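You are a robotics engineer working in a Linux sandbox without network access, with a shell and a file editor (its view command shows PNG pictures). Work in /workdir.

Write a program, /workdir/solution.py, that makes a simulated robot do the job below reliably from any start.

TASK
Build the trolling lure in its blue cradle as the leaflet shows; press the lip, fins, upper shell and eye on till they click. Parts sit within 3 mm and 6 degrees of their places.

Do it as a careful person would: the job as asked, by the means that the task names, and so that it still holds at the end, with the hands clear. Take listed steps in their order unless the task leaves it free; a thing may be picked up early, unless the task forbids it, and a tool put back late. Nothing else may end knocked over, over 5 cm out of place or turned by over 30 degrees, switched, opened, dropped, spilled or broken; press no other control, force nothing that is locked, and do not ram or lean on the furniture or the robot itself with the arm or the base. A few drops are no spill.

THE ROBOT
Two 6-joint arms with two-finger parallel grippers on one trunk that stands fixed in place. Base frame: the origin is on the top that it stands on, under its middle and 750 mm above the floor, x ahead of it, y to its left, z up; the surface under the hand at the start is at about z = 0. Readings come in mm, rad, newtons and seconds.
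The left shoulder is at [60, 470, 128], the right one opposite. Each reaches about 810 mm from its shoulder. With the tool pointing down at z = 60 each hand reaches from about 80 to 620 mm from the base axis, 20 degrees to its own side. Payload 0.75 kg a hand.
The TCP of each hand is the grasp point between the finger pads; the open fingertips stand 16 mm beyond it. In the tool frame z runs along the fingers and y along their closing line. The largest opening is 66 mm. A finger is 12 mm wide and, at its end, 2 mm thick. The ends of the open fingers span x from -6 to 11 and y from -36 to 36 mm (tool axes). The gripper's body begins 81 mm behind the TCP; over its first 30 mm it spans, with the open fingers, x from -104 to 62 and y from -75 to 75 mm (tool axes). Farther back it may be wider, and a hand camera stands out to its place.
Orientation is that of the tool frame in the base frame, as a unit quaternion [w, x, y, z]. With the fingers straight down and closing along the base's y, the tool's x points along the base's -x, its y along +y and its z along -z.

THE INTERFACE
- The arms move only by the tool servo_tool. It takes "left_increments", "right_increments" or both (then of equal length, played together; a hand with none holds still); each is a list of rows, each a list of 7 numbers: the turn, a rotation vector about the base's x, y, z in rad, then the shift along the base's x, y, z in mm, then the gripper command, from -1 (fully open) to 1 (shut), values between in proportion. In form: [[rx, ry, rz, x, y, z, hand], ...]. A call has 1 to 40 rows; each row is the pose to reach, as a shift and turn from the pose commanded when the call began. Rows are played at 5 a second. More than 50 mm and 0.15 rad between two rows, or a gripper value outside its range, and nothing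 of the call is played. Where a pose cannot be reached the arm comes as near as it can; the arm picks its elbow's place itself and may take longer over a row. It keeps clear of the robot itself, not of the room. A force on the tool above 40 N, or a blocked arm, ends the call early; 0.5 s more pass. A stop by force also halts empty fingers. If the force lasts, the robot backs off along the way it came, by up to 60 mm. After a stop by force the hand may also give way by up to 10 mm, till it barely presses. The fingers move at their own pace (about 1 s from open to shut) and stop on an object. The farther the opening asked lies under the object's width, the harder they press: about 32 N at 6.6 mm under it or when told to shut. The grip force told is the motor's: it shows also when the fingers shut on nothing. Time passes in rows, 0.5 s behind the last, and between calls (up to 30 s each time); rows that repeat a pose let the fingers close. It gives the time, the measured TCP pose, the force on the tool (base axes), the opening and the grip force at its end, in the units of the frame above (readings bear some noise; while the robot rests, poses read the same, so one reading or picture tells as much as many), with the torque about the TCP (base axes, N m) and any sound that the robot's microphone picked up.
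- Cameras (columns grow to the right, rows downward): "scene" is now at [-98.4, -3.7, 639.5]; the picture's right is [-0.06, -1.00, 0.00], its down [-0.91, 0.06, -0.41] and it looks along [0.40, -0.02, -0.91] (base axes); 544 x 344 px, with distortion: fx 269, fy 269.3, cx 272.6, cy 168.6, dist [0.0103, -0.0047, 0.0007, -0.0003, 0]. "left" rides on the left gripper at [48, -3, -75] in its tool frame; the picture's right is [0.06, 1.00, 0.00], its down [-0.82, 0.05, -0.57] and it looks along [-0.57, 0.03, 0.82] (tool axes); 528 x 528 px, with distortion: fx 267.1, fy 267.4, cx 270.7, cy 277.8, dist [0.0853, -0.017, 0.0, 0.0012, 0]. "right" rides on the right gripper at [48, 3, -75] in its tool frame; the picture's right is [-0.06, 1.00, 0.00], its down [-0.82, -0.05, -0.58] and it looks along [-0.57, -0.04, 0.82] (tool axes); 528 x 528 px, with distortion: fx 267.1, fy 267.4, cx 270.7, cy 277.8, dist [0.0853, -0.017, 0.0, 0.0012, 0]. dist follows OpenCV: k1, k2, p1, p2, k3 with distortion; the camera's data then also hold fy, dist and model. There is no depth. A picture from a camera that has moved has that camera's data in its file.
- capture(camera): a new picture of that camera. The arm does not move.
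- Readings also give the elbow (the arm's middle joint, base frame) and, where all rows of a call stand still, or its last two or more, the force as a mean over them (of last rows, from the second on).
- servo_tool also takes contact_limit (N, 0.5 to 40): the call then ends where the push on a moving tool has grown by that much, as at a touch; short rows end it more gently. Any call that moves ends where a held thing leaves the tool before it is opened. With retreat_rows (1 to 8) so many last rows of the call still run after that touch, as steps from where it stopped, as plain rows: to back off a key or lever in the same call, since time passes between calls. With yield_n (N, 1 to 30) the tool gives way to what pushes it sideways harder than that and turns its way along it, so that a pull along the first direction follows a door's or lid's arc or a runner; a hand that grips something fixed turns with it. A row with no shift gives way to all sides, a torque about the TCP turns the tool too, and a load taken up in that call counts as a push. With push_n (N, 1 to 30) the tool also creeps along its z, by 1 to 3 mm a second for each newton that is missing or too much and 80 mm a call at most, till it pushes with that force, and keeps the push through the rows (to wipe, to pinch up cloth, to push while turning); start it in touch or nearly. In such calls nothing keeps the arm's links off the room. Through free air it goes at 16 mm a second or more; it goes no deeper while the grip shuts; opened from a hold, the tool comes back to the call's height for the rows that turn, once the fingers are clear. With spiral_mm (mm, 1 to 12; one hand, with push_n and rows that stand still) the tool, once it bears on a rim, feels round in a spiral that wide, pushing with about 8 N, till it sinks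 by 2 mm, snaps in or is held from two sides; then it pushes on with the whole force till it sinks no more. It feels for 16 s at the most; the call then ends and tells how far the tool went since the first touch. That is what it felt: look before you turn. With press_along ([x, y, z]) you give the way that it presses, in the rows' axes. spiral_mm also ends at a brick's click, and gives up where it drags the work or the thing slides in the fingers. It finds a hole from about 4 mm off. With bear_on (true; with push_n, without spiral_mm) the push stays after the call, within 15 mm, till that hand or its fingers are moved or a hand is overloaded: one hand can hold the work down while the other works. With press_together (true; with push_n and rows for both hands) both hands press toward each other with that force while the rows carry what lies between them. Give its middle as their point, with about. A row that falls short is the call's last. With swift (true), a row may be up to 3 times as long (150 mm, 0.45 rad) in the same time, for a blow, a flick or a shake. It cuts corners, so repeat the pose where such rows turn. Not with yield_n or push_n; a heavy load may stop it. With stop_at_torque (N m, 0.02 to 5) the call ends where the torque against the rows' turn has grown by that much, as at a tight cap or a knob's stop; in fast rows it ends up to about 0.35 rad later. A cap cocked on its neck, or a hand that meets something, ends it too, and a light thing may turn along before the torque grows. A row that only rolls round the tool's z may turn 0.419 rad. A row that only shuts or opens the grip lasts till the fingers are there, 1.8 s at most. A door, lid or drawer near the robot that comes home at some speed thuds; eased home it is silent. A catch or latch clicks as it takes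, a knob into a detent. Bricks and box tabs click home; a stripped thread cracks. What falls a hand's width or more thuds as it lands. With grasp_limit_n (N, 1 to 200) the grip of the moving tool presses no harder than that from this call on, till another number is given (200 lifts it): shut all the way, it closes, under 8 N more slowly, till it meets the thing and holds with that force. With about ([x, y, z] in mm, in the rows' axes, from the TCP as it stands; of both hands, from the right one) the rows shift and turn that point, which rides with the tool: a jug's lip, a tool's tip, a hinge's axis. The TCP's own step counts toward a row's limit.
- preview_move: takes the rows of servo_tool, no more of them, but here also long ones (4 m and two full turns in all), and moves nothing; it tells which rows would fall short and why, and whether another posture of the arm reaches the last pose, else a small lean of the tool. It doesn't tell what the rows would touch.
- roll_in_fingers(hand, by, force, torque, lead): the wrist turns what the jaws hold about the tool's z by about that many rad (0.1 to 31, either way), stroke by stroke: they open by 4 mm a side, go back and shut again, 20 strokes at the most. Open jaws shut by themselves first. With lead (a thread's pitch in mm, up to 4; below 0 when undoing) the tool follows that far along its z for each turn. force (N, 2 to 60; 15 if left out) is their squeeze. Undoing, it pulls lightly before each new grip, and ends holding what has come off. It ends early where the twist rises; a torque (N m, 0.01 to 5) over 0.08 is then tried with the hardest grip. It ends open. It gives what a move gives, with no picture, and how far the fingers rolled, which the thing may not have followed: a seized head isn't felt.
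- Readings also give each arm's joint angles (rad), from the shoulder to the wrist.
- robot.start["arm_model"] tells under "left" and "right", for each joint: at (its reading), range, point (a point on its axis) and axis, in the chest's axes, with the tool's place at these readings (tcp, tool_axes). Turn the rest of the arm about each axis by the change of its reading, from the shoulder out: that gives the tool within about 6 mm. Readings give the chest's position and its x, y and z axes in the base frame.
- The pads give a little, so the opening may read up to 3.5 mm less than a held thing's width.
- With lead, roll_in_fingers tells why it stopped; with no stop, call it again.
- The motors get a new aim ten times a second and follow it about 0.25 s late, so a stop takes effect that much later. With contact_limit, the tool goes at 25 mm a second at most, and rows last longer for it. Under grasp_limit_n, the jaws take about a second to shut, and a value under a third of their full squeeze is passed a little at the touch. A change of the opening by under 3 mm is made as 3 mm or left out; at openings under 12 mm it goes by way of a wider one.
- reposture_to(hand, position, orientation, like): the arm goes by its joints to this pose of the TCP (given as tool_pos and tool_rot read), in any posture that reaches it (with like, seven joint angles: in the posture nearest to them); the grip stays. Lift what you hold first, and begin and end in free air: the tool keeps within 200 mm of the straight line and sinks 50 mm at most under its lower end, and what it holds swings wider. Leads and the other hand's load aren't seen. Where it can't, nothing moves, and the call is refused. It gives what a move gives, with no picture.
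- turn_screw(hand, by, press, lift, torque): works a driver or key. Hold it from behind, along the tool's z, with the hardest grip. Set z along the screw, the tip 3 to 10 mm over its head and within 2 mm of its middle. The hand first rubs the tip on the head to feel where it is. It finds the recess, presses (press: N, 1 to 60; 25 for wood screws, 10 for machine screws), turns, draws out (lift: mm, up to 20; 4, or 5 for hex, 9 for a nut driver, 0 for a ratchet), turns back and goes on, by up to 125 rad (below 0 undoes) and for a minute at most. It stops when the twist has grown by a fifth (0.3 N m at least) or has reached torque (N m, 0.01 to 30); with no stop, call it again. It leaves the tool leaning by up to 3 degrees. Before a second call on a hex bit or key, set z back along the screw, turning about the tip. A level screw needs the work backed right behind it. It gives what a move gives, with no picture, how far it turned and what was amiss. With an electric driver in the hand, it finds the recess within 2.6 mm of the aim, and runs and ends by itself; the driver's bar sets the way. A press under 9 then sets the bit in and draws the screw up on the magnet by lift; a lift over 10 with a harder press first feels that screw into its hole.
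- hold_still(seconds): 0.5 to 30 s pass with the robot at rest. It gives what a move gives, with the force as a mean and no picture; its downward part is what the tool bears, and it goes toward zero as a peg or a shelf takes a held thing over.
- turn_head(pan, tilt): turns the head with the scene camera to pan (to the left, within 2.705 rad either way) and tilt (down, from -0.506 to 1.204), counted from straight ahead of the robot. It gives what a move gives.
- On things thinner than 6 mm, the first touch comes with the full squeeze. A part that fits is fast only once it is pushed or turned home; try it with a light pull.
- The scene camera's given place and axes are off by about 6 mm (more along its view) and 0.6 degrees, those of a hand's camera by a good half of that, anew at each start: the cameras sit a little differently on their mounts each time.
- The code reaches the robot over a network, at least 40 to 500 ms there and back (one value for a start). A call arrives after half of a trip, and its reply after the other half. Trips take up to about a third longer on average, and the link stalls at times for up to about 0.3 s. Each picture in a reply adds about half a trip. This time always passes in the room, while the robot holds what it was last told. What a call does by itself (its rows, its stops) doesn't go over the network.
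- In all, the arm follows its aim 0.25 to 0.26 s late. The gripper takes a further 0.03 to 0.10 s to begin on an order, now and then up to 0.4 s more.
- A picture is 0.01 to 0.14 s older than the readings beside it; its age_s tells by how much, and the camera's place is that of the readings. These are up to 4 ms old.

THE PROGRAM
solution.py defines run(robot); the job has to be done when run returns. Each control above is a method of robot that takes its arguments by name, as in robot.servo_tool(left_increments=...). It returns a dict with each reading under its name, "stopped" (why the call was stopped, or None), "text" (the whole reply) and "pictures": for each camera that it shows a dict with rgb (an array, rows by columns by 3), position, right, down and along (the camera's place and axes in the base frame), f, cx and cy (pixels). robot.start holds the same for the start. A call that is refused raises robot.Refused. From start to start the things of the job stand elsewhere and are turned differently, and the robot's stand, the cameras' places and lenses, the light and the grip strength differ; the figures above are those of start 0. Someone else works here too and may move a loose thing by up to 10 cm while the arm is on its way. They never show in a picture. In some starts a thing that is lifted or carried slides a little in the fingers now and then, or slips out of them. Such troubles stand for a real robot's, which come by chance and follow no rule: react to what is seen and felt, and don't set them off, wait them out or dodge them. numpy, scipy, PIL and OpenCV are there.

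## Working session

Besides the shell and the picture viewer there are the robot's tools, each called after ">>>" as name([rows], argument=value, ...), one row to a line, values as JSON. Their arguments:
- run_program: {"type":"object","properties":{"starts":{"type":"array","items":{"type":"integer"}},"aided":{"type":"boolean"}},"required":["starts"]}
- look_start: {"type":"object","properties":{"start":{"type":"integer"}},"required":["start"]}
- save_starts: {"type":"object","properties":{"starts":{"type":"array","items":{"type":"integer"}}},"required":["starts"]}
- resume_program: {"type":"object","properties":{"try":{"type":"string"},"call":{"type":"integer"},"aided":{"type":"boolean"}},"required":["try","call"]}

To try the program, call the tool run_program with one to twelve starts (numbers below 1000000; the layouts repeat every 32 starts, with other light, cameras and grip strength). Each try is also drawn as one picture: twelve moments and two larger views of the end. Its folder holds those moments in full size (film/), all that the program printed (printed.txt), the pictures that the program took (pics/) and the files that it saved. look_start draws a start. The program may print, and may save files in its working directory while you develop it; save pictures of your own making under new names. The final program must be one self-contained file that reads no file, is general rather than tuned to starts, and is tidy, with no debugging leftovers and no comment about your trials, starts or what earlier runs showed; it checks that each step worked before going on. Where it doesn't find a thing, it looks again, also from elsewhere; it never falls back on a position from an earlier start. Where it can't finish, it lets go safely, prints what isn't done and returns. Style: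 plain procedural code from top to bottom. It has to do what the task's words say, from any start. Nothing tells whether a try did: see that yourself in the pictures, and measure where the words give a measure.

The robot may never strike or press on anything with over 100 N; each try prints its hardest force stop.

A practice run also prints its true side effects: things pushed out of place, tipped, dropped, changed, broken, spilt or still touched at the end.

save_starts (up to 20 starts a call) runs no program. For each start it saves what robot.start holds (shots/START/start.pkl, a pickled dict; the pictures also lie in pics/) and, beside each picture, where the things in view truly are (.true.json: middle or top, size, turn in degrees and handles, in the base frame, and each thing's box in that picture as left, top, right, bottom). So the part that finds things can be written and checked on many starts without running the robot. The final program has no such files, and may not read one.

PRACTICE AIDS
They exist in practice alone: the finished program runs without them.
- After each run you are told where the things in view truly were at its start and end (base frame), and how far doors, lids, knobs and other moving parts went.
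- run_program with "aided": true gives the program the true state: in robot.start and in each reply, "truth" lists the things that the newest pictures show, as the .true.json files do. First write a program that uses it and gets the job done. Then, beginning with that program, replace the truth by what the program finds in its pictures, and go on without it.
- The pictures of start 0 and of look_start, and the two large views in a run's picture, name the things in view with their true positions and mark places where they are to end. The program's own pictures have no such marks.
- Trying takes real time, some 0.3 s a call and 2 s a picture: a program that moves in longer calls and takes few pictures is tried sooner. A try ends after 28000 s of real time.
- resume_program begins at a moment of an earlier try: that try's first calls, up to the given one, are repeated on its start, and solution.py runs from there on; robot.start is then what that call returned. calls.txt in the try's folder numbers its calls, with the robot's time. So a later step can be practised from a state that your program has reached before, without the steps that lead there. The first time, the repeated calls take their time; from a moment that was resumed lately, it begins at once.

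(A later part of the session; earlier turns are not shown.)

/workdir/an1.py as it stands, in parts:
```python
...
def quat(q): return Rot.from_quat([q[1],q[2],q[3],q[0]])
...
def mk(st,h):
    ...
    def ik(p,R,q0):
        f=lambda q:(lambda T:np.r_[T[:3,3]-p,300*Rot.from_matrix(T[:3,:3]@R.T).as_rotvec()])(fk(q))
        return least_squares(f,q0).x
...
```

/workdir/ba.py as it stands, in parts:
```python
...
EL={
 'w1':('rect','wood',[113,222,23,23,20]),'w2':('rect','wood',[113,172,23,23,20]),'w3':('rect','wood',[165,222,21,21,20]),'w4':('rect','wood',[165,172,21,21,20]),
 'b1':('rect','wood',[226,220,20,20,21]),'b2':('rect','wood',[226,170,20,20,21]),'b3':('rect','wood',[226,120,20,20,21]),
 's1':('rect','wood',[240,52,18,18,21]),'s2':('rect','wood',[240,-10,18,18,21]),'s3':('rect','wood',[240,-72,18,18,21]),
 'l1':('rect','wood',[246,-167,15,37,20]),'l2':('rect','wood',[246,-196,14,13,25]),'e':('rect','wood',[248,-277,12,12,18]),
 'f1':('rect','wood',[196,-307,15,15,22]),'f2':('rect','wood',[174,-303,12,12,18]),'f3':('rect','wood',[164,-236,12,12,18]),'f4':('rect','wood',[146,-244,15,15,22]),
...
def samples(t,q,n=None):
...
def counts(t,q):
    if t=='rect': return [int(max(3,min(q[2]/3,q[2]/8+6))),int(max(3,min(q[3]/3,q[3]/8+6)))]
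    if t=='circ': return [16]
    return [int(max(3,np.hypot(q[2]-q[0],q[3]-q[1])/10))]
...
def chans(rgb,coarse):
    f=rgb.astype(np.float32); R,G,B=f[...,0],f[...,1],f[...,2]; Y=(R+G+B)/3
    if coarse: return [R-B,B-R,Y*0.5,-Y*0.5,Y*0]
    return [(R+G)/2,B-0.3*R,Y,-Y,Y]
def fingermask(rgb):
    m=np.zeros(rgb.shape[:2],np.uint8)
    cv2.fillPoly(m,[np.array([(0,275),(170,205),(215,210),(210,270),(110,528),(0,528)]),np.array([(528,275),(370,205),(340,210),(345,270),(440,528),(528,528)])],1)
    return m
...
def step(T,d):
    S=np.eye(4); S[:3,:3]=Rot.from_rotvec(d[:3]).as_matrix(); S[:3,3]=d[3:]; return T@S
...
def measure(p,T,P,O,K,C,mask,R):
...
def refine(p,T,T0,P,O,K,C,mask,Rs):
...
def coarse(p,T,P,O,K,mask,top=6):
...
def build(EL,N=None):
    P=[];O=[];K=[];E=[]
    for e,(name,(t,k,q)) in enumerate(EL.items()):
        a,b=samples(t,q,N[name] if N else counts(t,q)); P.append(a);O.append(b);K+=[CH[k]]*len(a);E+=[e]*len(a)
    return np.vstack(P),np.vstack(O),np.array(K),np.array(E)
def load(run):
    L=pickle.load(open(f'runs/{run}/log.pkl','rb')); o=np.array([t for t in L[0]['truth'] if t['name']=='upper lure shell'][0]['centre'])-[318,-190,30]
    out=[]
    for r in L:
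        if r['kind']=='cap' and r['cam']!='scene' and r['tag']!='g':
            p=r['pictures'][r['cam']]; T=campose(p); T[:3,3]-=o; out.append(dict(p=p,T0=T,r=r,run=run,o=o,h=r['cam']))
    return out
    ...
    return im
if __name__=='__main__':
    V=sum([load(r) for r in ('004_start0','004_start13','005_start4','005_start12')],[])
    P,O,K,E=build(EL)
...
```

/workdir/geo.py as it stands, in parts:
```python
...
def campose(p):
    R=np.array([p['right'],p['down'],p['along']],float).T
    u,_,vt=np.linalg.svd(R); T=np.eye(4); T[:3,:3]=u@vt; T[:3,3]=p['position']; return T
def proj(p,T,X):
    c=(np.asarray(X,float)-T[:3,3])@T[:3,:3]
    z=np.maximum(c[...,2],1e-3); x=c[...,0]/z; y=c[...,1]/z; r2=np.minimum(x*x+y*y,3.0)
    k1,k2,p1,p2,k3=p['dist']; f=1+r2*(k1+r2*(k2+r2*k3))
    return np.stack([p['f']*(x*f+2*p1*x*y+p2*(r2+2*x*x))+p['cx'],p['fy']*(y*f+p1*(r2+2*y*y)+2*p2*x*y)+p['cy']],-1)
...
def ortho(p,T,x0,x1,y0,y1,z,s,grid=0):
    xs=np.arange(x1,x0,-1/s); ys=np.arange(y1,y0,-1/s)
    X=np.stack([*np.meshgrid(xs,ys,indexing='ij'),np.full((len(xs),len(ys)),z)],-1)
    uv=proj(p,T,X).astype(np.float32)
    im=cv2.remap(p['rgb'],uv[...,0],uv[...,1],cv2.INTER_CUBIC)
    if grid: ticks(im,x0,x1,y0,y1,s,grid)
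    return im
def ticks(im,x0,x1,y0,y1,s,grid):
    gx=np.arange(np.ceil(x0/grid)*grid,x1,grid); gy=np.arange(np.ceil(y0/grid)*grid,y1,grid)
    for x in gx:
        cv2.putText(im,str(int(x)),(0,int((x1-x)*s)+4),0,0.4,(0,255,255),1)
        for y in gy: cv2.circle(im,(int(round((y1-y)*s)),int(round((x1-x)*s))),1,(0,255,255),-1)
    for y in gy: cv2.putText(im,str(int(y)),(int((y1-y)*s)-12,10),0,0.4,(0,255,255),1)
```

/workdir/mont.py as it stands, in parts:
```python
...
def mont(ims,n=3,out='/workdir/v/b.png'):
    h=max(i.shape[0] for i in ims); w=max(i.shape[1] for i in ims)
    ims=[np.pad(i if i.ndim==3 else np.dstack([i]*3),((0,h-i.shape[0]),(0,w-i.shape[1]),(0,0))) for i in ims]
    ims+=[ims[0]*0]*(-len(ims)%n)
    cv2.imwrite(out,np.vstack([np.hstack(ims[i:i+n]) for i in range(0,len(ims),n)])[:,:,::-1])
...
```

View /workdir/v/b.png

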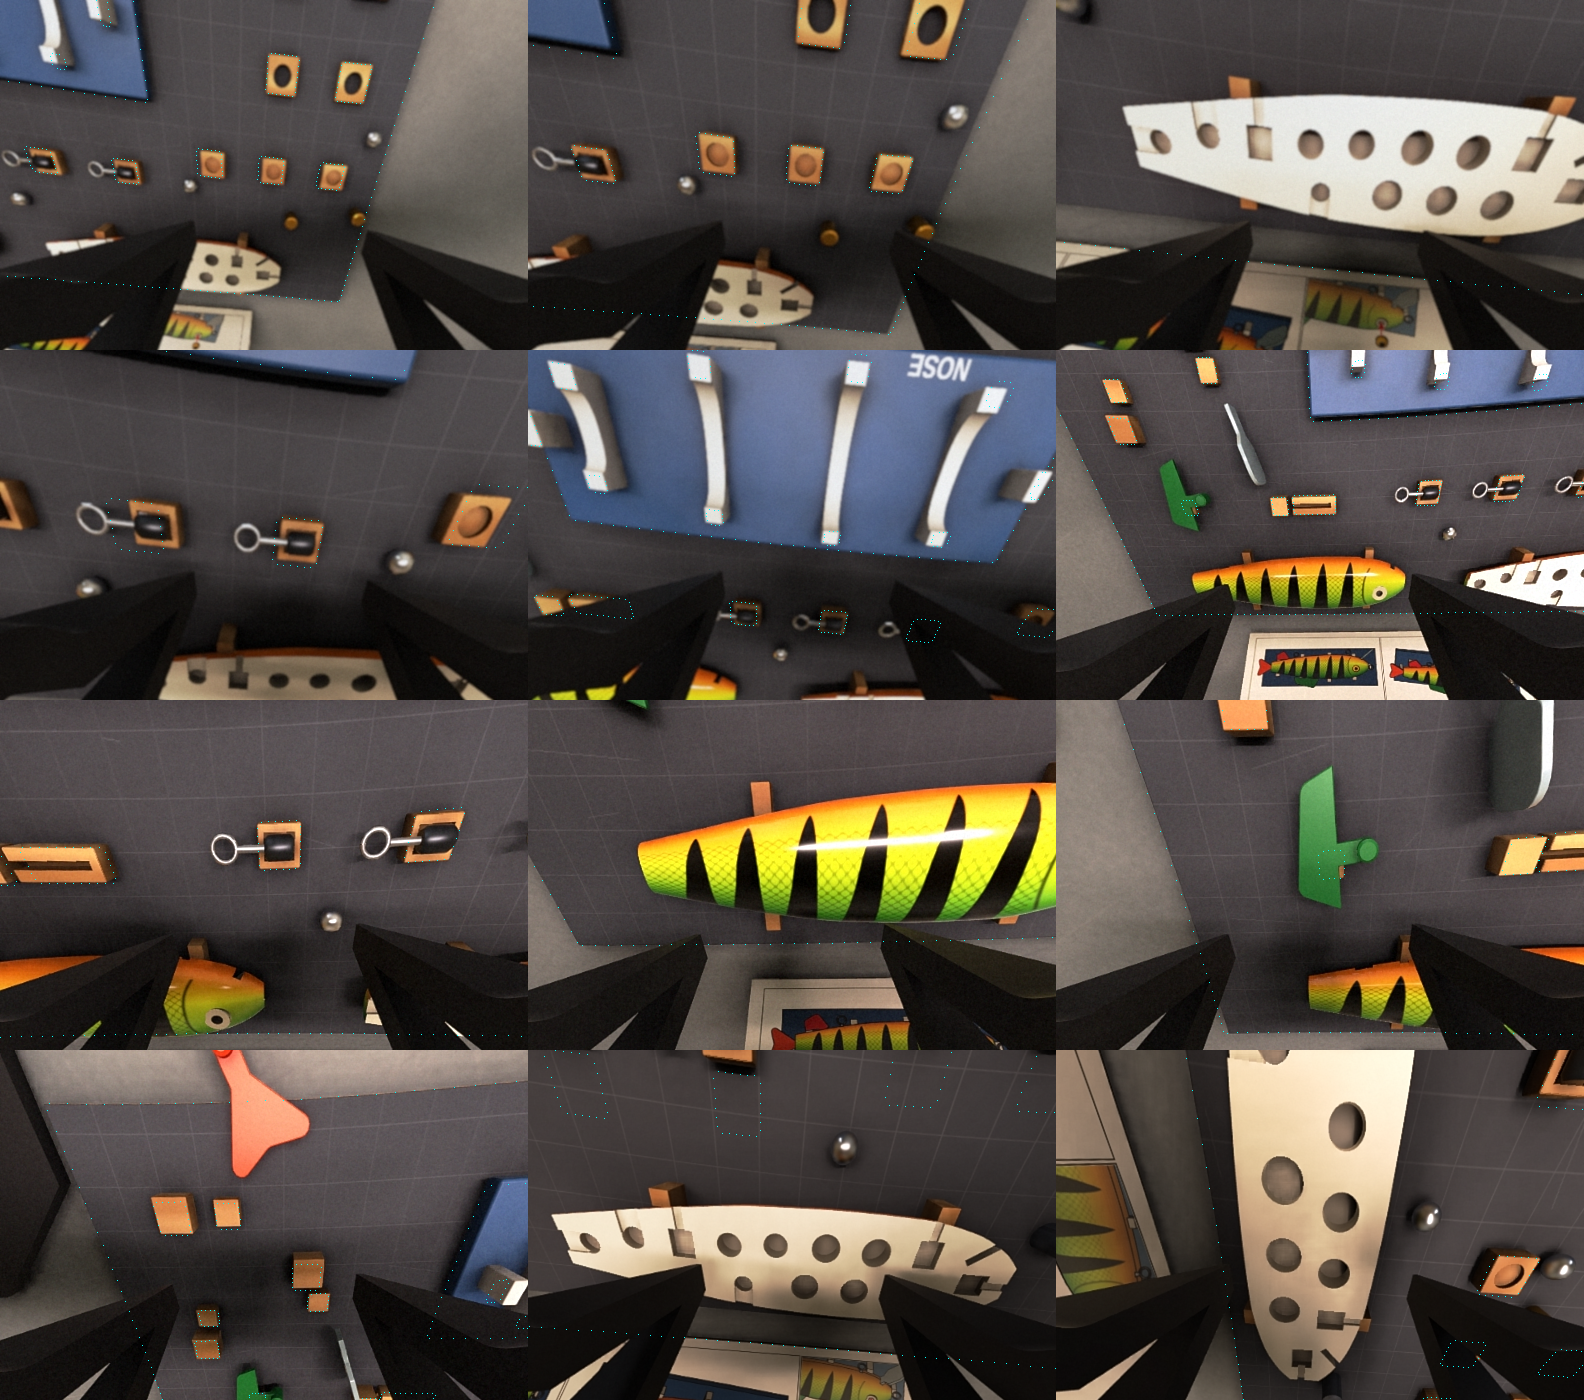

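```bash
cd /workdir; cat > ba2.py <<'EOF'
from ba import *
import scipy.sparse as sp, scipy.sparse.linalg as sl
def prep(v):
    if 'C' not in v: v['m']=fingermask(v['p']['rgb']); v['C']=[cv2.GaussianBlur(c,(0,0),0.8) for c in chans(v['p']['rgb'],0)]
def bundle(V,EL,Rs,fixed={},posefix=False):
    names=list(EL); N={n:counts(EL[n][0],EL[n][2]) for n in names}
    idx=np.cumsum([0]+[len(EL[n][2]) for n in names]); ne=idx[-1]
    for R in Rs:
        P,O,K,E=build(EL,N); dP=np.zeros((len(P),5,3))
        for e,n in enumerate(names):
            t,k,q=EL[n]
            for a in range(len(q)):
                q2=list(q); q2[a]+=1e-3; dP[E==e,a]=(samples(t,q2,N[n])[0]-P[E==e])/1e-3
        H=np.zeros((ne,ne)); g=np.zeros(ne); back=[]; rs=[]
        for v in V:
            prep(v); p=v['p']; T=v['T']; q,n,w,ok=measure(p,T,P,O,K,v['C'],v['m'],R); v.pop('C'); i=np.flatnonzero(w>0)
            f=lambda T,X:((proj(p,T,X)-q[i])*n[i]).sum(1); r=f(T,P[i])
            Jc=np.array([(f(step(T,e*np.eye(6)[a]),P[i])-r)/e for a,e in enumerate([1e-4]*3+[1e-2]*3)]).T
            Je=np.zeros((len(i),ne+5))
            for a in range(5): Je[np.arange(len(i)),idx[E[i]]+a]+=(f(T,P[i]+dP[i,a]*1e-2)-r)/1e-2
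            Je=Je[:,:ne]; W=w[i]/(1+(r/(0.25*R))**2)**2; rs.append(r[w[i]>0.3])
            A=np.linalg.inv(Jc.T@(Jc*W[:,None])+np.diag(1/np.array([.03]*3+[4]*3)**2)*(1e9 if posefix else 1)); B=Je.T@(Jc*W[:,None]); gc=Jc.T@(W*r)
            H+=Je.T@(Je*W[:,None])-B@A@B.T; g+=Je.T@(W*r)-B@A@gc; back.append((A,B,gc))
        H+=np.eye(ne)*0.5
        for (n,a),val in fixed.items():
            k=idx[names.index(n)]+a; H[k,k]+=1e5; g[k]+=1e5*(EL[n][2][a]-val)
        d=-np.linalg.solve(H,g)
        for e,n in enumerate(names): EL[n]=(EL[n][0],EL[n][1],list(np.array(EL[n][2])+d[idx[e]:idx[e+1]]))
        for v,(A,B,gc) in zip(V,back): v['T']=step(v['T'],-A@(gc+B.T@d))
    print('median |r|',np.median(np.abs(np.concatenate(rs))))
def relocate(V,EL):
    P,O,K,E=build(EL); i=K!=4
    for v in V:
        prep(v); p=v['p']; m=v['m']; C=v.pop('C')
        res=[refine(p,T,v['T0'],P[i],O[i],K[i],C,m,(12,8,5,3)) for T in coarse(p,v['T0'],P,O,K,m)+[v['T']]]
        v['T'],v['sc'],v['n']=max(res,key=lambda x:x[1])
        if not i.all(): v['T']=refine(p,v['T'],v['T0'],P,O,K,C,m,(4,3,2))[0]
def show(EL,names=None):
    for n,(t,k,q) in EL.items():
        if names is None or n in names: print(n,np.round(q,1),end='; ')
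    print()
FIX={('mat',4):10,('b2',0):226,('b2',1):170,('s3',0):240,('s3',1):-72}
if __name__=='__main__':
    V=pickle.load(open('V.pkl','rb'))
    for it in range(3):
        G=[v for v in V if v['sc']>45 and v['r']['tag']=='' and v['sc']/v['n']>(0.3,0.4,0.45)[it]]
        bundle(G,EL,(8,8,6,6,4,4,3),FIX); print(len(G)); relocate(V,EL)
    show(EL); pickle.dump(V,open('V.pkl','wb')); pickle.dump(EL,open('EL.pkl','wb'))
    G=[v for v in V if v['sc']>45 and v['r']['tag']=='' and v['sc']/v['n']>0.5]
    acc=0;ws=0
    for v in G:
        p=dict(v['p']); Y=cv2.GaussianBlur(p['rgb'].astype(np.float32).mean(2),(0,0),0.7); b=cv2.medianBlur(p['rgb'].mean(2).astype(np.uint8),9).astype(np.float32)
        w=(1-fingermask(p['rgb']))*(np.abs(Y-b)<14)*(b<130).astype(np.float32)
        p['rgb']=np.dstack([(Y-b)*w,w,w]).astype(np.float32); o=ortho(p,v['T'],60,380,-370,280,10,2.5); acc=acc+o[...,0]; ws=ws+o[...,1]
    im=np.dstack([np.clip(90+acc/(ws+0.5)*30,0,255).astype(np.uint8)]*3); ticks(im,60,380,-370,280,2.5,50); mont([im],1)
    pickle.dump(acc/(ws+0.5),open('grid.pkl','wb'))
EOF
time python3 ba2.py
```

```text
median |r| 0.14405047775039378
84
median |r| 0.14198790454737062
99
median |r| 0.1416335844967064
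99
w1 [113.8 219.5  22.7  22.7  16.2]; w2 [113.9 169.9  22.7  22.8  16.3]; w3 [165.5 219.7  20.7  20.8  16.1]; w4 [165.5 170.   20.7  20.7  16.2]; b1 [226.1 219.7  18.6  18.5  21.1]; b2 [226.  170.   18.5  18.4  21.2]; b3 [226.  120.4  18.5  18.4  21.2]; s1 [240.   51.   16.8  17.7  20.6]; s2 [239.9 -10.5  16.7  17.8  20.7]; s3 [240.  -72.   16.9  17.8  20.6]; l1 [ 245.9 -168.3   13.8   37.6   22.1]; l2 [ 245.9 -198.2   13.9   13.9   24.2]; e [ 245.9 -278.6   12.    12.1   20.3]; f1 [ 194.3 -307.5   16.    15.9   22.6]; f2 [ 173.5 -304.4   11.9   12.    18.2]; f3 [ 163.6 -236.9   11.8   11.9   18.2]; f4 [ 143.8 -244.3   15.8   15.8   22.7]; f5 [ 113.9 -284.5   11.9   11.9   18.1]; f6 [ 113.9 -309.4   15.7   15.8   22.8]; plate [146.6 -45.3  82.7 243.5  22. ]; mat [218.3 -48.4 287.7 615.6  10. ]; n [147.7  62.4  11.9   6.   41.8]; t [ 147.7 -154.9   11.9    6.    41.7]; r1a [120.8  29.1   7.    8.   40.3]; r1b [172.7  29.2   7.1   8.1  40.3]; r2a [117.  -24.4   6.2   8.1  40.4]; r2b [176.6 -24.4   6.2   8.1  40.4]; r3a [121.3 -84.    6.8   7.9  40.3]; r3b [172.2 -83.9   6.9   8.   40.3]; r4a [ 129.6 -135.5    7.3    8.1   40.3]; r4b [ 163.9 -135.5    7.3    8.    40.3]; 
real	1m28.716s
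user	1m31.769s
sys	0m8.152s
```

View /workdir/v/b.png

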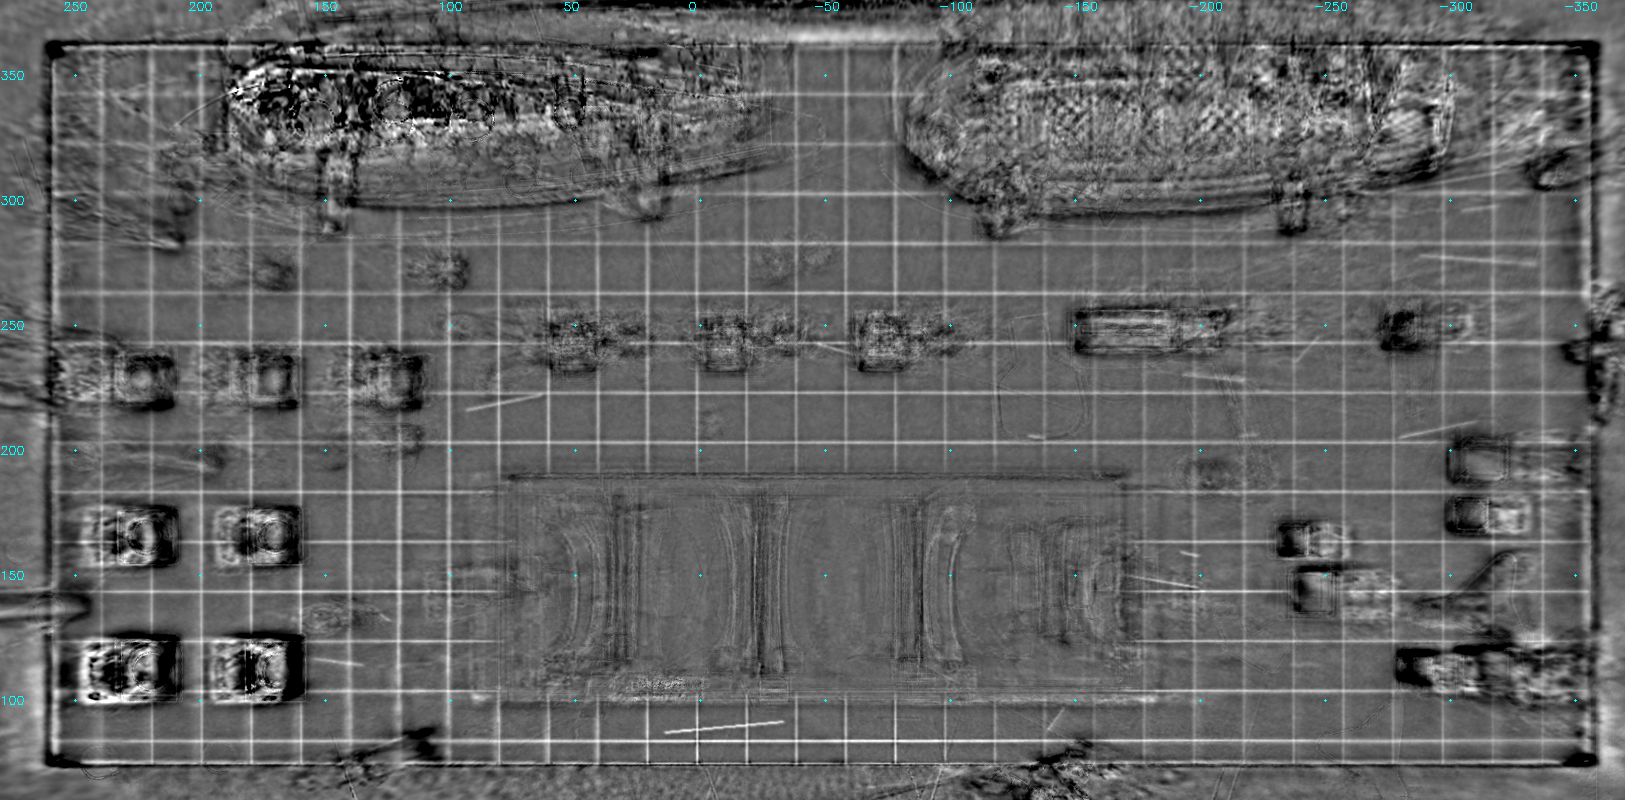

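```bash
cd /workdir; cat > ba3.py <<'EOF'
from ba2 import *
V=pickle.load(open('V.pkl','rb')); EL=pickle.load(open('EL.pkl','rb'))
c=np.array([226,170,10.]); s=620/615.6
for n,(t,k,q) in EL.items():
    q=np.array(q); q[[0,1,4]]=c+(q[[0,1,4]]-c)*s; q[2:4]*=s; EL[n]=(t,k,list(q))
for v in V: v['T'][:3,3]=c+(v['T'][:3,3]-c)*s
FIX={('mat',4):10,('b2',0):226,('b2',1):170}
def addline(n,q):
    EL[n]=('line','grid',q)
    for a in range(5): FIX[(n,a)]=q[a]
for x in range(83,300,20):
    if 100<x<192: addline(f'gx{x}a',[x,-352,x,-176,10]); addline(f'gx{x}b',[x,84,x,252,10])
    else: addline(f'gx{x}',[x,-352,x,252,10])
for y in range(-340,250,20):
    if -172<y<80: addline(f'gy{y}',[y*0+196,y,288,y,10]); addline(f'gy{y}b',[78,y,98,y,10])
    else: addline(f'gy{y}',[78,y,(288 if -310<y<190 else 358),y,10])
FIX.pop(('b2',0)); FIX.pop(('b2',1))
G=[v for v in V if v['sc']>45 and v['r']['tag']=='' and v['sc']/v['n']>0.45]
bundle(G,EL,(4,4,3,3),FIX); show(EL,[n for n in EL if n[0]!='g'])
pickle.dump(V,open('V.pkl','wb')); pickle.dump((EL,FIX),open('EL2.pkl','wb'))
ims=[]
for i in (9,2,10+40+0,40+9):
    v=V[i]; ims.append(ortho(v['p'],v['T'],285,351,-35,195,34,6.5,10))
mont(ims,1)
EOF
time python3 ba3.py
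```

```text
median |r| 0.16073672366545605
w1 [113.1 220.1  22.9  22.9  15.9]; w2 [113.1 170.1  22.8  22.9  15.9]; w3 [165.1 220.2  20.9  21.   15.8]; w4 [165.1 170.1  20.9  20.9  15.8]; b1 [226.1 220.2  18.7  18.7  20.8]; b2 [226.1 170.1  18.6  18.6  20.9]; b3 [226.1 120.1  18.6  18.6  20.8]; s1 [240.1  50.1  16.9  17.9  20.2]; s2 [240.1 -11.9  16.9  17.9  20.3]; s3 [240.1 -73.9  17.   17.9  20.3]; l1 [ 246.  -170.8   13.9   37.8   21.8]; l2 [ 246.  -200.8   14.    13.9   23.9]; e [ 246.  -281.6   12.1   12.2   19.9]; f1 [ 194.  -310.6   16.1   16.    22.5]; f2 [ 173.1 -307.5   12.    12.    18. ]; f3 [ 163.1 -239.7   11.9   12.    18. ]; f4 [ 143.1 -247.2   15.9   15.9   22.5]; f5 [ 113.1 -287.6   12.    12.    17.9]; f6 [ 113.1 -312.5   15.9   15.8   22.6]; plate [146.  -46.9  83.3 245.3  21.6]; mat [218.2 -49.7 289.2 619.   10. ]; n [147.1  61.6  12.    6.   41.5]; t [ 147.1 -157.3   12.     6.    41.5]; r1a [120.   28.1   7.1   8.   40. ]; r1b [172.3  28.1   7.1   8.1  40. ]; r2a [116.1 -25.9   6.2   8.1  40.1]; r2b [176.2 -25.9   6.3   8.2  40.1]; r3a [120.5 -86.    6.9   8.   40. ]; r3b [171.8 -85.9   6.9   8.1  40. ]; r4a [ 128.9 -137.8    7.4    8.1   40.1]; r4b [ 163.4 -137.8    7.3    8.1   40.1]; 
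real	0m5.771s
user	0m8.828s
sys	0m1.518s
```

View /workdir/v/b.png

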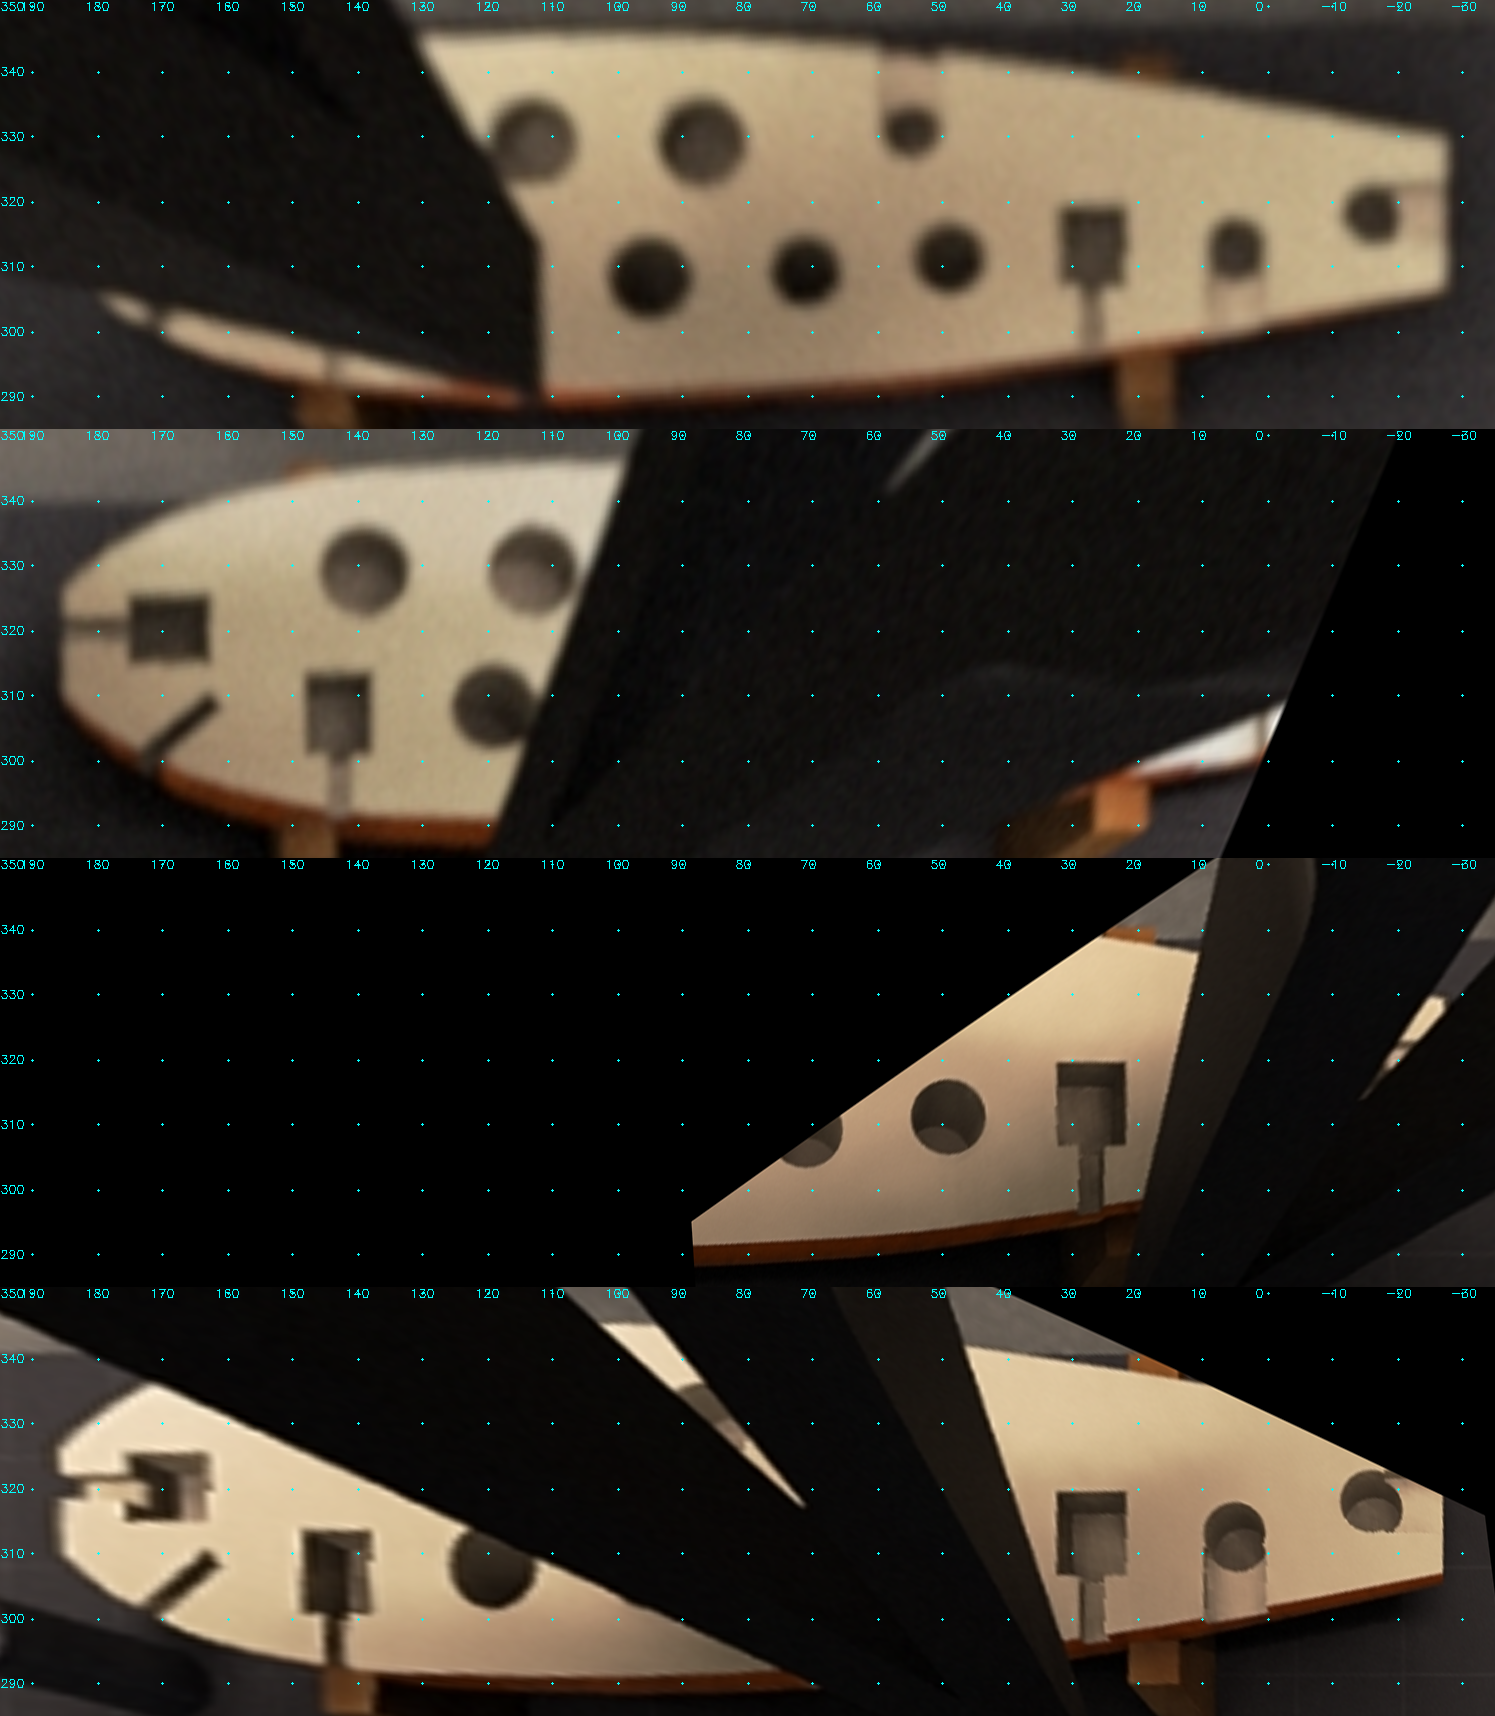

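```bash
cd /workdir; cat > ba4.py <<'EOF'
from ba2 import *
import ba
V=pickle.load(open('V.pkl','rb')); EL,FIX=pickle.load(open('EL2.pkl','rb'))
Z=34
for n,q in dict(B1=(329,139,6.6),B2=(329,113,6.6),B3=(329,87,6.6),L1=(308,119,6.3),L2=(308,95,6.3),M1=(309,71,5.4),M2=(311,49,5.4),Pb=(331,55,4.6),Pv=(313,5,4.6),Pt=(318,-16,4.6)).items(): EL[n]=('circ','hole',[*q,Z])
for n,q in dict(S0=(320,169,10.6,12.6),S1=(307,143,12.6,10.6),S2=(313,27,12.6,10.6)).items(): EL[n]=('rect','hole',[*q,Z])
ys=[185,180,172,160,145,125,100,75,50,25,0,-27]; w=[8.5,12.5,17.5,22.5,25.5,27,27.3,26.5,24,20.5,16.5,11.7]
for i in range(len(ys)-1):
    for sg in (1,-1):
        a=[318+sg*w[i],ys[i]]; b=[318+sg*w[i+1],ys[i+1]]; n=f'o{i}{sg}'
        EL[n]=('line','lum',(b+a if sg>0 else a+b)+[Z]); FIX[(n,1)]=EL[n][2][1]; FIX[(n,3)]=EL[n][2][3]; FIX[(n,4)]=Z
EL['nose']=('line','lum',[324,185,312,185,Z]); EL['tail']=('line','lum',[308,-27,328,-27,Z])
for n in ('nose','tail'):
    for a in (0,2,4): FIX[(n,a)]=EL[n][2][a]
relocate(V,EL)
G=[v for v in V if v['sc']>45 and v['sc']/v['n']>0.4 and v['run']!='005_start12' and v['r']['tag']=='']
bundle(G,EL,(4,4,3,3),FIX); show(EL,[n for n in EL if n[0] in 'BLMPS' or n in ('nose','tail')]); 
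print([(EL[f'o{i}1'][2][3],round(EL[f'o{i}1'][2][2]-318,1),round(EL[f'o{i}1'][2][0]-318,1),round(318-EL[f'o{i}-1'][2][0],1),round(318-EL[f'o{i}-1'][2][2],1)) for i in range(11)].__repr__().replace('np.float64',''))
relocate(V,EL)
pickle.dump(V,open('V.pkl','wb')); pickle.dump((EL,FIX),open('EL3.pkl','wb'))
EOF
time python3 ba4.py
cat > an3.py <<'EOF'
from an1 import *; import sys
V=pickle.load(open('V.pkl','rb'))
for v in V:
    if v['run']==sys.argv[1] and v['h']==sys.argv[2]:
        r=v['r']; h=v['h']; Tt=np.eye(4); Tt[:3,:3]=quat(r[h+'_tool_rot']).as_matrix(); Tt[:3,3]=r[h+'_tool_pos']-v['o']
        Tr=v['T']@np.linalg.inv(v['T0'])@Tt; e=Tr[:3,3]-Tt[:3,3]; rv=Rot.from_matrix(Tr[:3,:3]@Tt[:3,:3].T).as_rotvec(degrees=True)
        print(Tt[:3,3].round(),'q6 %.1f'%r[h+'_joint angles'][6],e.round(1),rv.round(1),int(v['sc']),v['n'],r['tag'])
EOF
python3 an3.py 005_start4 left; python3 an3.py 004_start13 right
```

```text
median |r| 0.1651774033308369
B1 [329.1 139.    6.9  34.1]; B2 [329.1 113.    6.9  34.2]; B3 [329.1  87.    6.9  34.1]; L1 [308.2 119.    6.6  34.1]; L2 [308.2  95.1   6.6  34.1]; M1 [309.1  71.1   5.6  34.1]; M2 [311.1  49.1   5.6  34.1]; Pb [330.9  55.1   4.4  34.2]; Pv [313.    5.    4.7  33.8]; Pt [318.2 -16.    4.6  33.9]; S0 [320.1 169.1  10.5  12.6  34.1]; S1 [307.1 143.1  12.8  10.5  34.1]; S2 [313.1  27.1  12.8  10.5  34. ]; nose [324.  185.3 312.  185.4  34. ]; tail [308.  -27.1 328.  -27.2  34. ]; 
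[((185.00000000794446), (8.6), (13.2), (8.2), (12.6)), ((180.00000004649252), (13.2), (18.1), (12.6), (17.7)), ((172.00000003464285), (18.1), (22.7), (18.0), (22.1)), ((160.00000000334092), (22.7), (26.0), (22.2), (25.4)), ((145.00000000641813), (26.0), (27.3), (25.7), (26.8)), ((125.00000000013205), (27.2), (27.5), (26.7), (27.0)), ((99.99999999826817), (27.5), (26.5), (27.1), (26.1)), ((74.999999997049), (26.6), (24.5), (26.1), (24.2)), ((50.000000000003844), (24.5), (21.0), (24.1), (20.6)), ((24.999999993038188), (21.0), (16.7), (20.6), (16.4)), ((-8.964623479379145e-09), (16.7), (11.3), (16.3), (11.0))]
real	1m16.362s
user	1m11.082s
sys	0m7.574s
Traceback (most recent call last):
  File "/workdir/an3.py", line 5, in <module>
    r=v['r']; h=v['h']; Tt=np.eye(4); Tt[:3,:3]=quat(r[h+'_tool_rot']).as_matrix(); Tt[:3,3]=r[h+'_tool_pos']-v['o']
                                                     ~^^^^^^^^^^^^^^^
KeyError: 'left_tool_rot'
Traceback (most recent call last):
  File "/workdir/an3.py", line 5, in <module>
    r=v['r']; h=v['h']; Tt=np.eye(4); Tt[:3,:3]=quat(r[h+'_tool_rot']).as_matrix(); Tt[:3,3]=r[h+'_tool_pos']-v['o']
                                                     ~^^^^^^^^^^^^^^^
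KeyError: 'right_tool_rot'
```

```bash
cd /workdir
cat > an3.py <<'EOF'
from an1 import *; import sys
V=pickle.load(open('V.pkl','rb'))
def pose(r,h):
    T=np.eye(4); T[:3,:3]=quat(r[h+'_tool_rot']).as_matrix(); T[:3,3]=r[h+'_tool_pos']; return T
def data(run,h):
    L=pickle.load(open(f'runs/{run}/log.pkl','rb')); fk,ik=mk(L[0],h)
    caps=[(L[i-1],r) for i,r in enumerate(L) if r['kind']=='cap' and r['cam']==h and r['tag']!='g']
    M=np.linalg.inv(pose(L[0],h))@campose(L[0]['pictures'][h]); out=[]
    for (m,r),v in zip(caps,[v for v in V if v['run']==run and v['h']==h]):
        Tt=v['T0']@np.linalg.inv(M); Tr=v['T']@np.linalg.inv(M); Tt[:3,3]+=v['o']; Tr[:3,3]+=v['o']
        q=ik(Tt[:3,3],Tt[:3,:3],np.array(m[h+'_joint angles'])[J]); qt=ik(Tr[:3,3],Tr[:3,:3],q)
        out.append((Tt,Tr,q,qt,v))
    return out
if __name__=='__main__':
  for Tt,Tr,q,qt,v in data(*sys.argv[1:3]):
    e=Tr[:3,3]-Tt[:3,3]; rv=Rot.from_matrix(Tr[:3,:3]@Tt[:3,:3].T).as_rotvec(degrees=True)
    print(Tt[:3,3].round().astype(int),'%.1f'%q[5],e.round(1),rv.round(1),((qt-q)*1000).round().astype(int),int(v['sc']),v['n'],v['r']['tag'])
EOF
python3 an3.py 005_start4 left; python3 an3.py 004_start13 right
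```

```text
[229 175 204] 1.1 [-1.6 -2.1  1. ] [-1.5 -0.1  1.8] [  1 -12  11  11 -22  32] 405 457 
[199 222  81] 1.1 [-1.6 -2.3  0.9] [-1.4 -0.2  2.2] [  3 -12  10  10 -21  36] 212 256 
[170 273  84] 2.7 [-4.9 -4.1  0.9] [-0.9  0.1  2.2] [20 -5  1 10 -7 53] 145 169 
[165 227  75] -0.4 [ 0.  -5.5  0.9] [-1.5  0.4  2.3] [ -5   0  -3  22 -19  23] 554 703 
[239 145  74] 1.5 [-3.1 -1.7  0.2] [-1.8  0.2  1.7] [  5  -9  10   6 -18  41] 195 254 
[316 135  85] 0.9 [-0.6 -1.9  0.9] [-1.4 -0.4  2.1] [ -1 -12  15  10 -27  32] 190 238 
[316 175  64] 2.4 [-3.5 -3.3  0.8] [-0.8 -0.2  2.2] [  9  -8   8   8 -13  43] 188 238 
[313  76  72] -0.6 [ 1.  -5.1  0.8] [-1.6  0.2  2.1] [ -4   0  -2  20 -20  26] 218 315 
[298 133  62] 0.8 [ 0.3 -1.9  0.3] [-0.8 -0.5  2.3] [ -3 -12  17  13 -29  27] 164 210 
[239  78  72] 2.7 [-4.8 -3.8  0.6] [-0.8  0.2  2.1] [  9  -3   2  10 -11  43] 267 331 
[235  74  64] -0.4 [ 0.4 -5.3  0.6] [-1.6  0.4  2.2] [ -4   1  -3  21 -21  25] 283 359 
[170  71  74] 1.3 [-2.2 -2.1  0.5] [-1.3  0.1  2.2] [  2  -9  12   9 -24  36] 289 377 
[156  75  74] -0.3 [-0.4 -5.5  0.7] [-1.5  0.7  2.2] [ -5   0  -3  20 -21  25] 378 472 
[155  -3  81] -0.2 [-0.5 -5.3  0.5] [-1.5  0.8  2.1] [ -4   1  -2  20 -22  26] 307 359 
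[157  32  71] 0.6 [-0.7 -3.5  0.6] [-1.5  0.4  2.1] [ -3  -6   8  14 -27  29] 185 269 
[170 -45  92] 1.4 [-2.1 -2.   0.6] [-1.3  0.3  1.9] [  1 -13  20   9 -30  33] 173 228 
[158  75  75] 2.9 [-5.5 -3.9  0.5] [-0.8  0.4  2.1] [ 9  0 -3 13 -8 42] 268 313 
[158   9  82] 2.9 [-5.6 -3.7  0.5] [-0.8  0.5  2.1] [ 8  0 -3 13 -9 40] 341 397 
[157   9  82] 3.1 [-5.6 -3.9  0.6] [-0.8  0.6  2. ] [ 7  1 -4 14 -8 39] 298 350 
[160  11  81] 3.1 [-5.3 -4.   0.8] [-0.8  0.6  2.1] [ 7  1 -5 14 -7 39] 299 350 
[160  11  81] 3.1 [-5.3 -4.   0.7] [-0.8  0.6  2.1] [ 7  1 -5 14 -7 39] 297 350 fr
[169  12  82] 3.0 [-5.2 -4.   0.9] [-0.8  0.6  2. ] [ 7  1 -5 14 -7 38] 311 361 fr
[156  10  81] 3.1 [-5.2 -4.1  0.6] [-0.8  0.6  2.1] [ 7  2 -5 15 -8 38] 292 337 fr
[168  17  74] 3.0 [-5.5 -4.1  0.8] [-0.8  0.5  2.1] [ 8  1 -4 15 -8 39] 298 350 fr
[169  -2  83] 3.0 [-5.1 -4.2  0.7] [-0.8  0.6  2. ] [ 6  2 -5 14 -8 38] 323 375 fr
[168  14  74] 3.0 [-5.3 -4.1  0.4] [-0.8  0.5  2.1] [ 7  1 -4 14 -9 39] 294 350 fr
[169  10  67] 3.0 [-5.1 -4.   0.8] [-0.8  0.6  2.1] [ 7  1 -4 14 -8 39] 291 355 fr
[ 299 -103  203] 1.0 [ 0.6  4.2 -0.3] [ 0.4 -1.6 -1.7] [ 13  -1   3 -20 -23  43] 276 344 
[238 -15 103] 1.2 [-0.5  5.2  0. ] [ 0.7 -1.5 -1.5] [ 13   2  -3 -21 -19  43] 165 229 
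[316 -24  72] 1.1 [-0.4  4.8 -0.4] [ 0.5 -1.7 -1.4] [ 14  -2   5 -23 -25  44] 64 81 
[386 -82  72] 0.9 [-12.7   0.3  -7.1] [ 1.6  4.  -2.6] [-9 -6 37 75 -8 18] 10 29 
[ 388 -170   81] 0.7 [-14.4  -4.5  -7.3] [ 0.4  4.5 -3.1] [-13   0  29  62  25  20] 12 28 
[ 318 -143   73] 0.9 [ 0.5  4.7 -0.8] [ 0.2 -1.7 -1.2] [ 16   0   2 -23 -24  47] 63 77 
[ 317 -232   77] 0.7 [ 1.1  4.2 -0.6] [ 0.1 -1.7 -1.1] [ 18  -2   5 -22 -26  48] 63 80 
[ 239 -192   79] 1.0 [ 0.6  5.1 -0.4] [ 0.4 -1.6 -1.1] [ 18   2  -1 -23 -22  50] 96 145 
[ 180 -212   81] 1.1 [ 0.4  5.8 -0.1] [ 0.6 -1.4 -1.1] [ 20   5  -5 -22 -20  49] 130 218 
[ 178 -105   84] 1.3 [-0.3  6.  -0.3] [ 0.8 -1.4 -1.2] [ 16   5  -6 -23 -19  47] 130 212 
```

```bash
cd /workdir; cat > an4.py <<'EOF'
from an3 import *
from ba import step
for run in ('004_start0','004_start13','005_start4','005_start12'):
  L=pickle.load(open(f'runs/{run}/log.pkl','rb'))
  for h in ('left','right'):
    fk,ik=mk(L[0],h); Dt=[d for d in data(run,h) if d[4]['sc']>60 and d[4]['sc']/d[4]['n']>0.55]
    def res(x,mode):
        out=[]
        for Tt,Tr,q,qt,v in Dt:
            dq=x[:6].copy()
            if mode>0: dq[1]+=x[12]*np.sin(q[1]); dq[2]+=x[13]*np.sin(q[1]+q[2]); dq[1]+=x[14]*np.sin(q[1]+q[2])
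            T=step(fk(q+dq),x[6:12])
            if mode>1: T=step(np.eye(4),x[15:21])@T
            out.append(np.r_[(T[:3,3]-Tr[:3,3])/0.2,Rot.from_matrix(T[:3,:3]@Tr[:3,:3].T).as_rotvec()/0.002])
        return np.r_[np.ravel(out),x/np.array([.03]*6+[.01]*3+[3]*3+[.02]*3+[.005]*3+[2]*3)]
    for mode in (0,2):
        s=least_squares(res,np.zeros(21),args=(mode,),loss='soft_l1'); r=s.fun[:-21].reshape(-1,6)
        print(run,h,mode,len(r),'rms mm',(r[:,:3].std(0)*.2),'deg',r[:,3:].std(0)*.115,'dq',(s.x[:6]*1e3).round(),'mt',(s.x[6:9]*1e3).round(),s.x[9:12].round(1),*(((s.x[12:18]*1e3).round(),s.x[18:].round(1)) if mode else ()))
EOF
python3 an4.py
```

```text
004_start0 left 0 10 rms mm [0.1  0.21 0.21] deg [0.06 0.05 0.02] dq [-10.  -3.  -4.  36.  -3.  20.] mt [-0.  3. -2.] [ 5.9 -1.6 -4. ]
004_start0 left 2 10 rms mm [0.11 0.15 0.07] deg [0.05 0.05 0.02] dq [-8. -4. -2. 36. -4. 19.] mt [-4.  2. -2.] [ 3.9 -1.  -2.9] [ 3. -1. -3. -2.  2.  3.] [-1.  -1.1  1.1]
004_start0 right 0 7 rms mm [0.15 0.1  0.07] deg [0.03 0.08 0.03] dq [ -3.  -5.   2.  10.  28. -37.] mt [-0. -1. -3.] [-4.1  2.2  1.7]
004_start0 right 2 7 rms mm [0.1  0.08 0.06] deg [0.04 0.08 0.03] dq [ -6.   4.  -4.  10.  25. -37.] mt [ 1. -2. -3.] [-1.7  1.5  0.4] [-0.  9. -9.  1.  1.  3.] [ 0.9  0.8 -0.2]
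004_start13 left 0 10 rms mm [0.23 0.16 0.39] deg [0.03 0.04 0.01] dq [ 12.  -0.   9. -36. -13.  34.] mt [ -8. -10.  -3.] [ 2.2 -0.4 -4.1]
004_start13 left 2 10 rms mm [0.1  0.08 0.06] deg [0.02 0.03 0.02] dq [ 13.  -3.  17. -37. -10.  35.] mt [-3. -4. -3.] [ 1.4  0.3 -1.4] [  1. -11.   3.   3.  -6.   0.] [-0.2 -0.5  0.3]
004_start13 right 0 8 rms mm [0.21 0.11 0.21] deg [0.05 0.09 0.03] dq [  4.   2.  -9. -18.  -7.  31.] mt [-4. -6.  2.] [3.4 2.2 2.1]
004_start13 right 2 8 rms mm [0.08 0.07 0.11] deg [0.04 0.07 0.03] dq [  6.  11. -18. -19. -11.  31.] mt [-4. -9.  2.] [2.1 1.4 0.8] [ -1.  13. -11.  -2.   5.  -2.] [-0.8  0.8 -0.4]
005_start4 left 0 27 rms mm [0.42 0.43 0.13] deg [0.05 0.03 0.02] dq [  2.   1.   2.  16. -20.  30.] mt [ 2. -7. -2.] [-0.6  2.3 -1.5]
005_start4 left 2 27 rms mm [0.11 0.09 0.11] deg [0.03 0.03 0.02] dq [ -1.   3.  -4.  16. -17.  24.] mt [ 2. -7. -2.] [-0.8  2.4 -1. ] [ 0.  2. -4.  2.  1.  4.] [-1.3 -0.5 -1. ]
005_start4 right 0 23 rms mm [0.2  0.23 0.23] deg [0.05 0.06 0.04] dq [-0. -0. -9. -8. 14. 35.] mt [ 1. -7.  3.] [-1.2 -0.5 -3.4]
005_start4 right 2 23 rms mm [0.15 0.11 0.15] deg [0.04 0.05 0.02] dq [  2.   4. -12. -10.   8.  39.] mt [ 0. -7.  3.] [-1.2 -0.5 -2. ] [  1.  11. -11.  -3.   4.   1.] [0.3 0.4 1.7]
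005_start12 left 0 27 rms mm [0.65 0.88 0.94] deg [0.05 0.07 0.07] dq [ -5. -16.  29.  23. -30.  18.] mt [ 1. -3. -2.] [-0.3 -2.2  6.3]
005_start12 left 2 27 rms mm [0.15 0.12 0.11] deg [0.05 0.05 0.05] dq [ -5.   4.   9.  27. -26.  16.] mt [ 1. -4. -2.] [ 0.1 -2.3  4.7] [ 2.  1. -5. -1. -4.  2.] [-0.4  3.3  0. ]
005_start12 right 0 23 rms mm [0.25 0.59 0.25] deg [0.03 0.05 0.03] dq [  1.  -7.  20.  22. -41. -10.] mt [-7. -4. -1.] [ 0.5 -0.2 -2.4]
005_start12 right 2 23 rms mm [0.12 0.15 0.11] deg [0.03 0.05 0.03] dq [ -1.   9.  -9.  20. -33. -16.] mt [-7. -4. -2.] [ 0.4 -0.1 -0.3] [  1.  18. -13.  -0.   2.  -6.] [-1.7  0.3  0.7]
```

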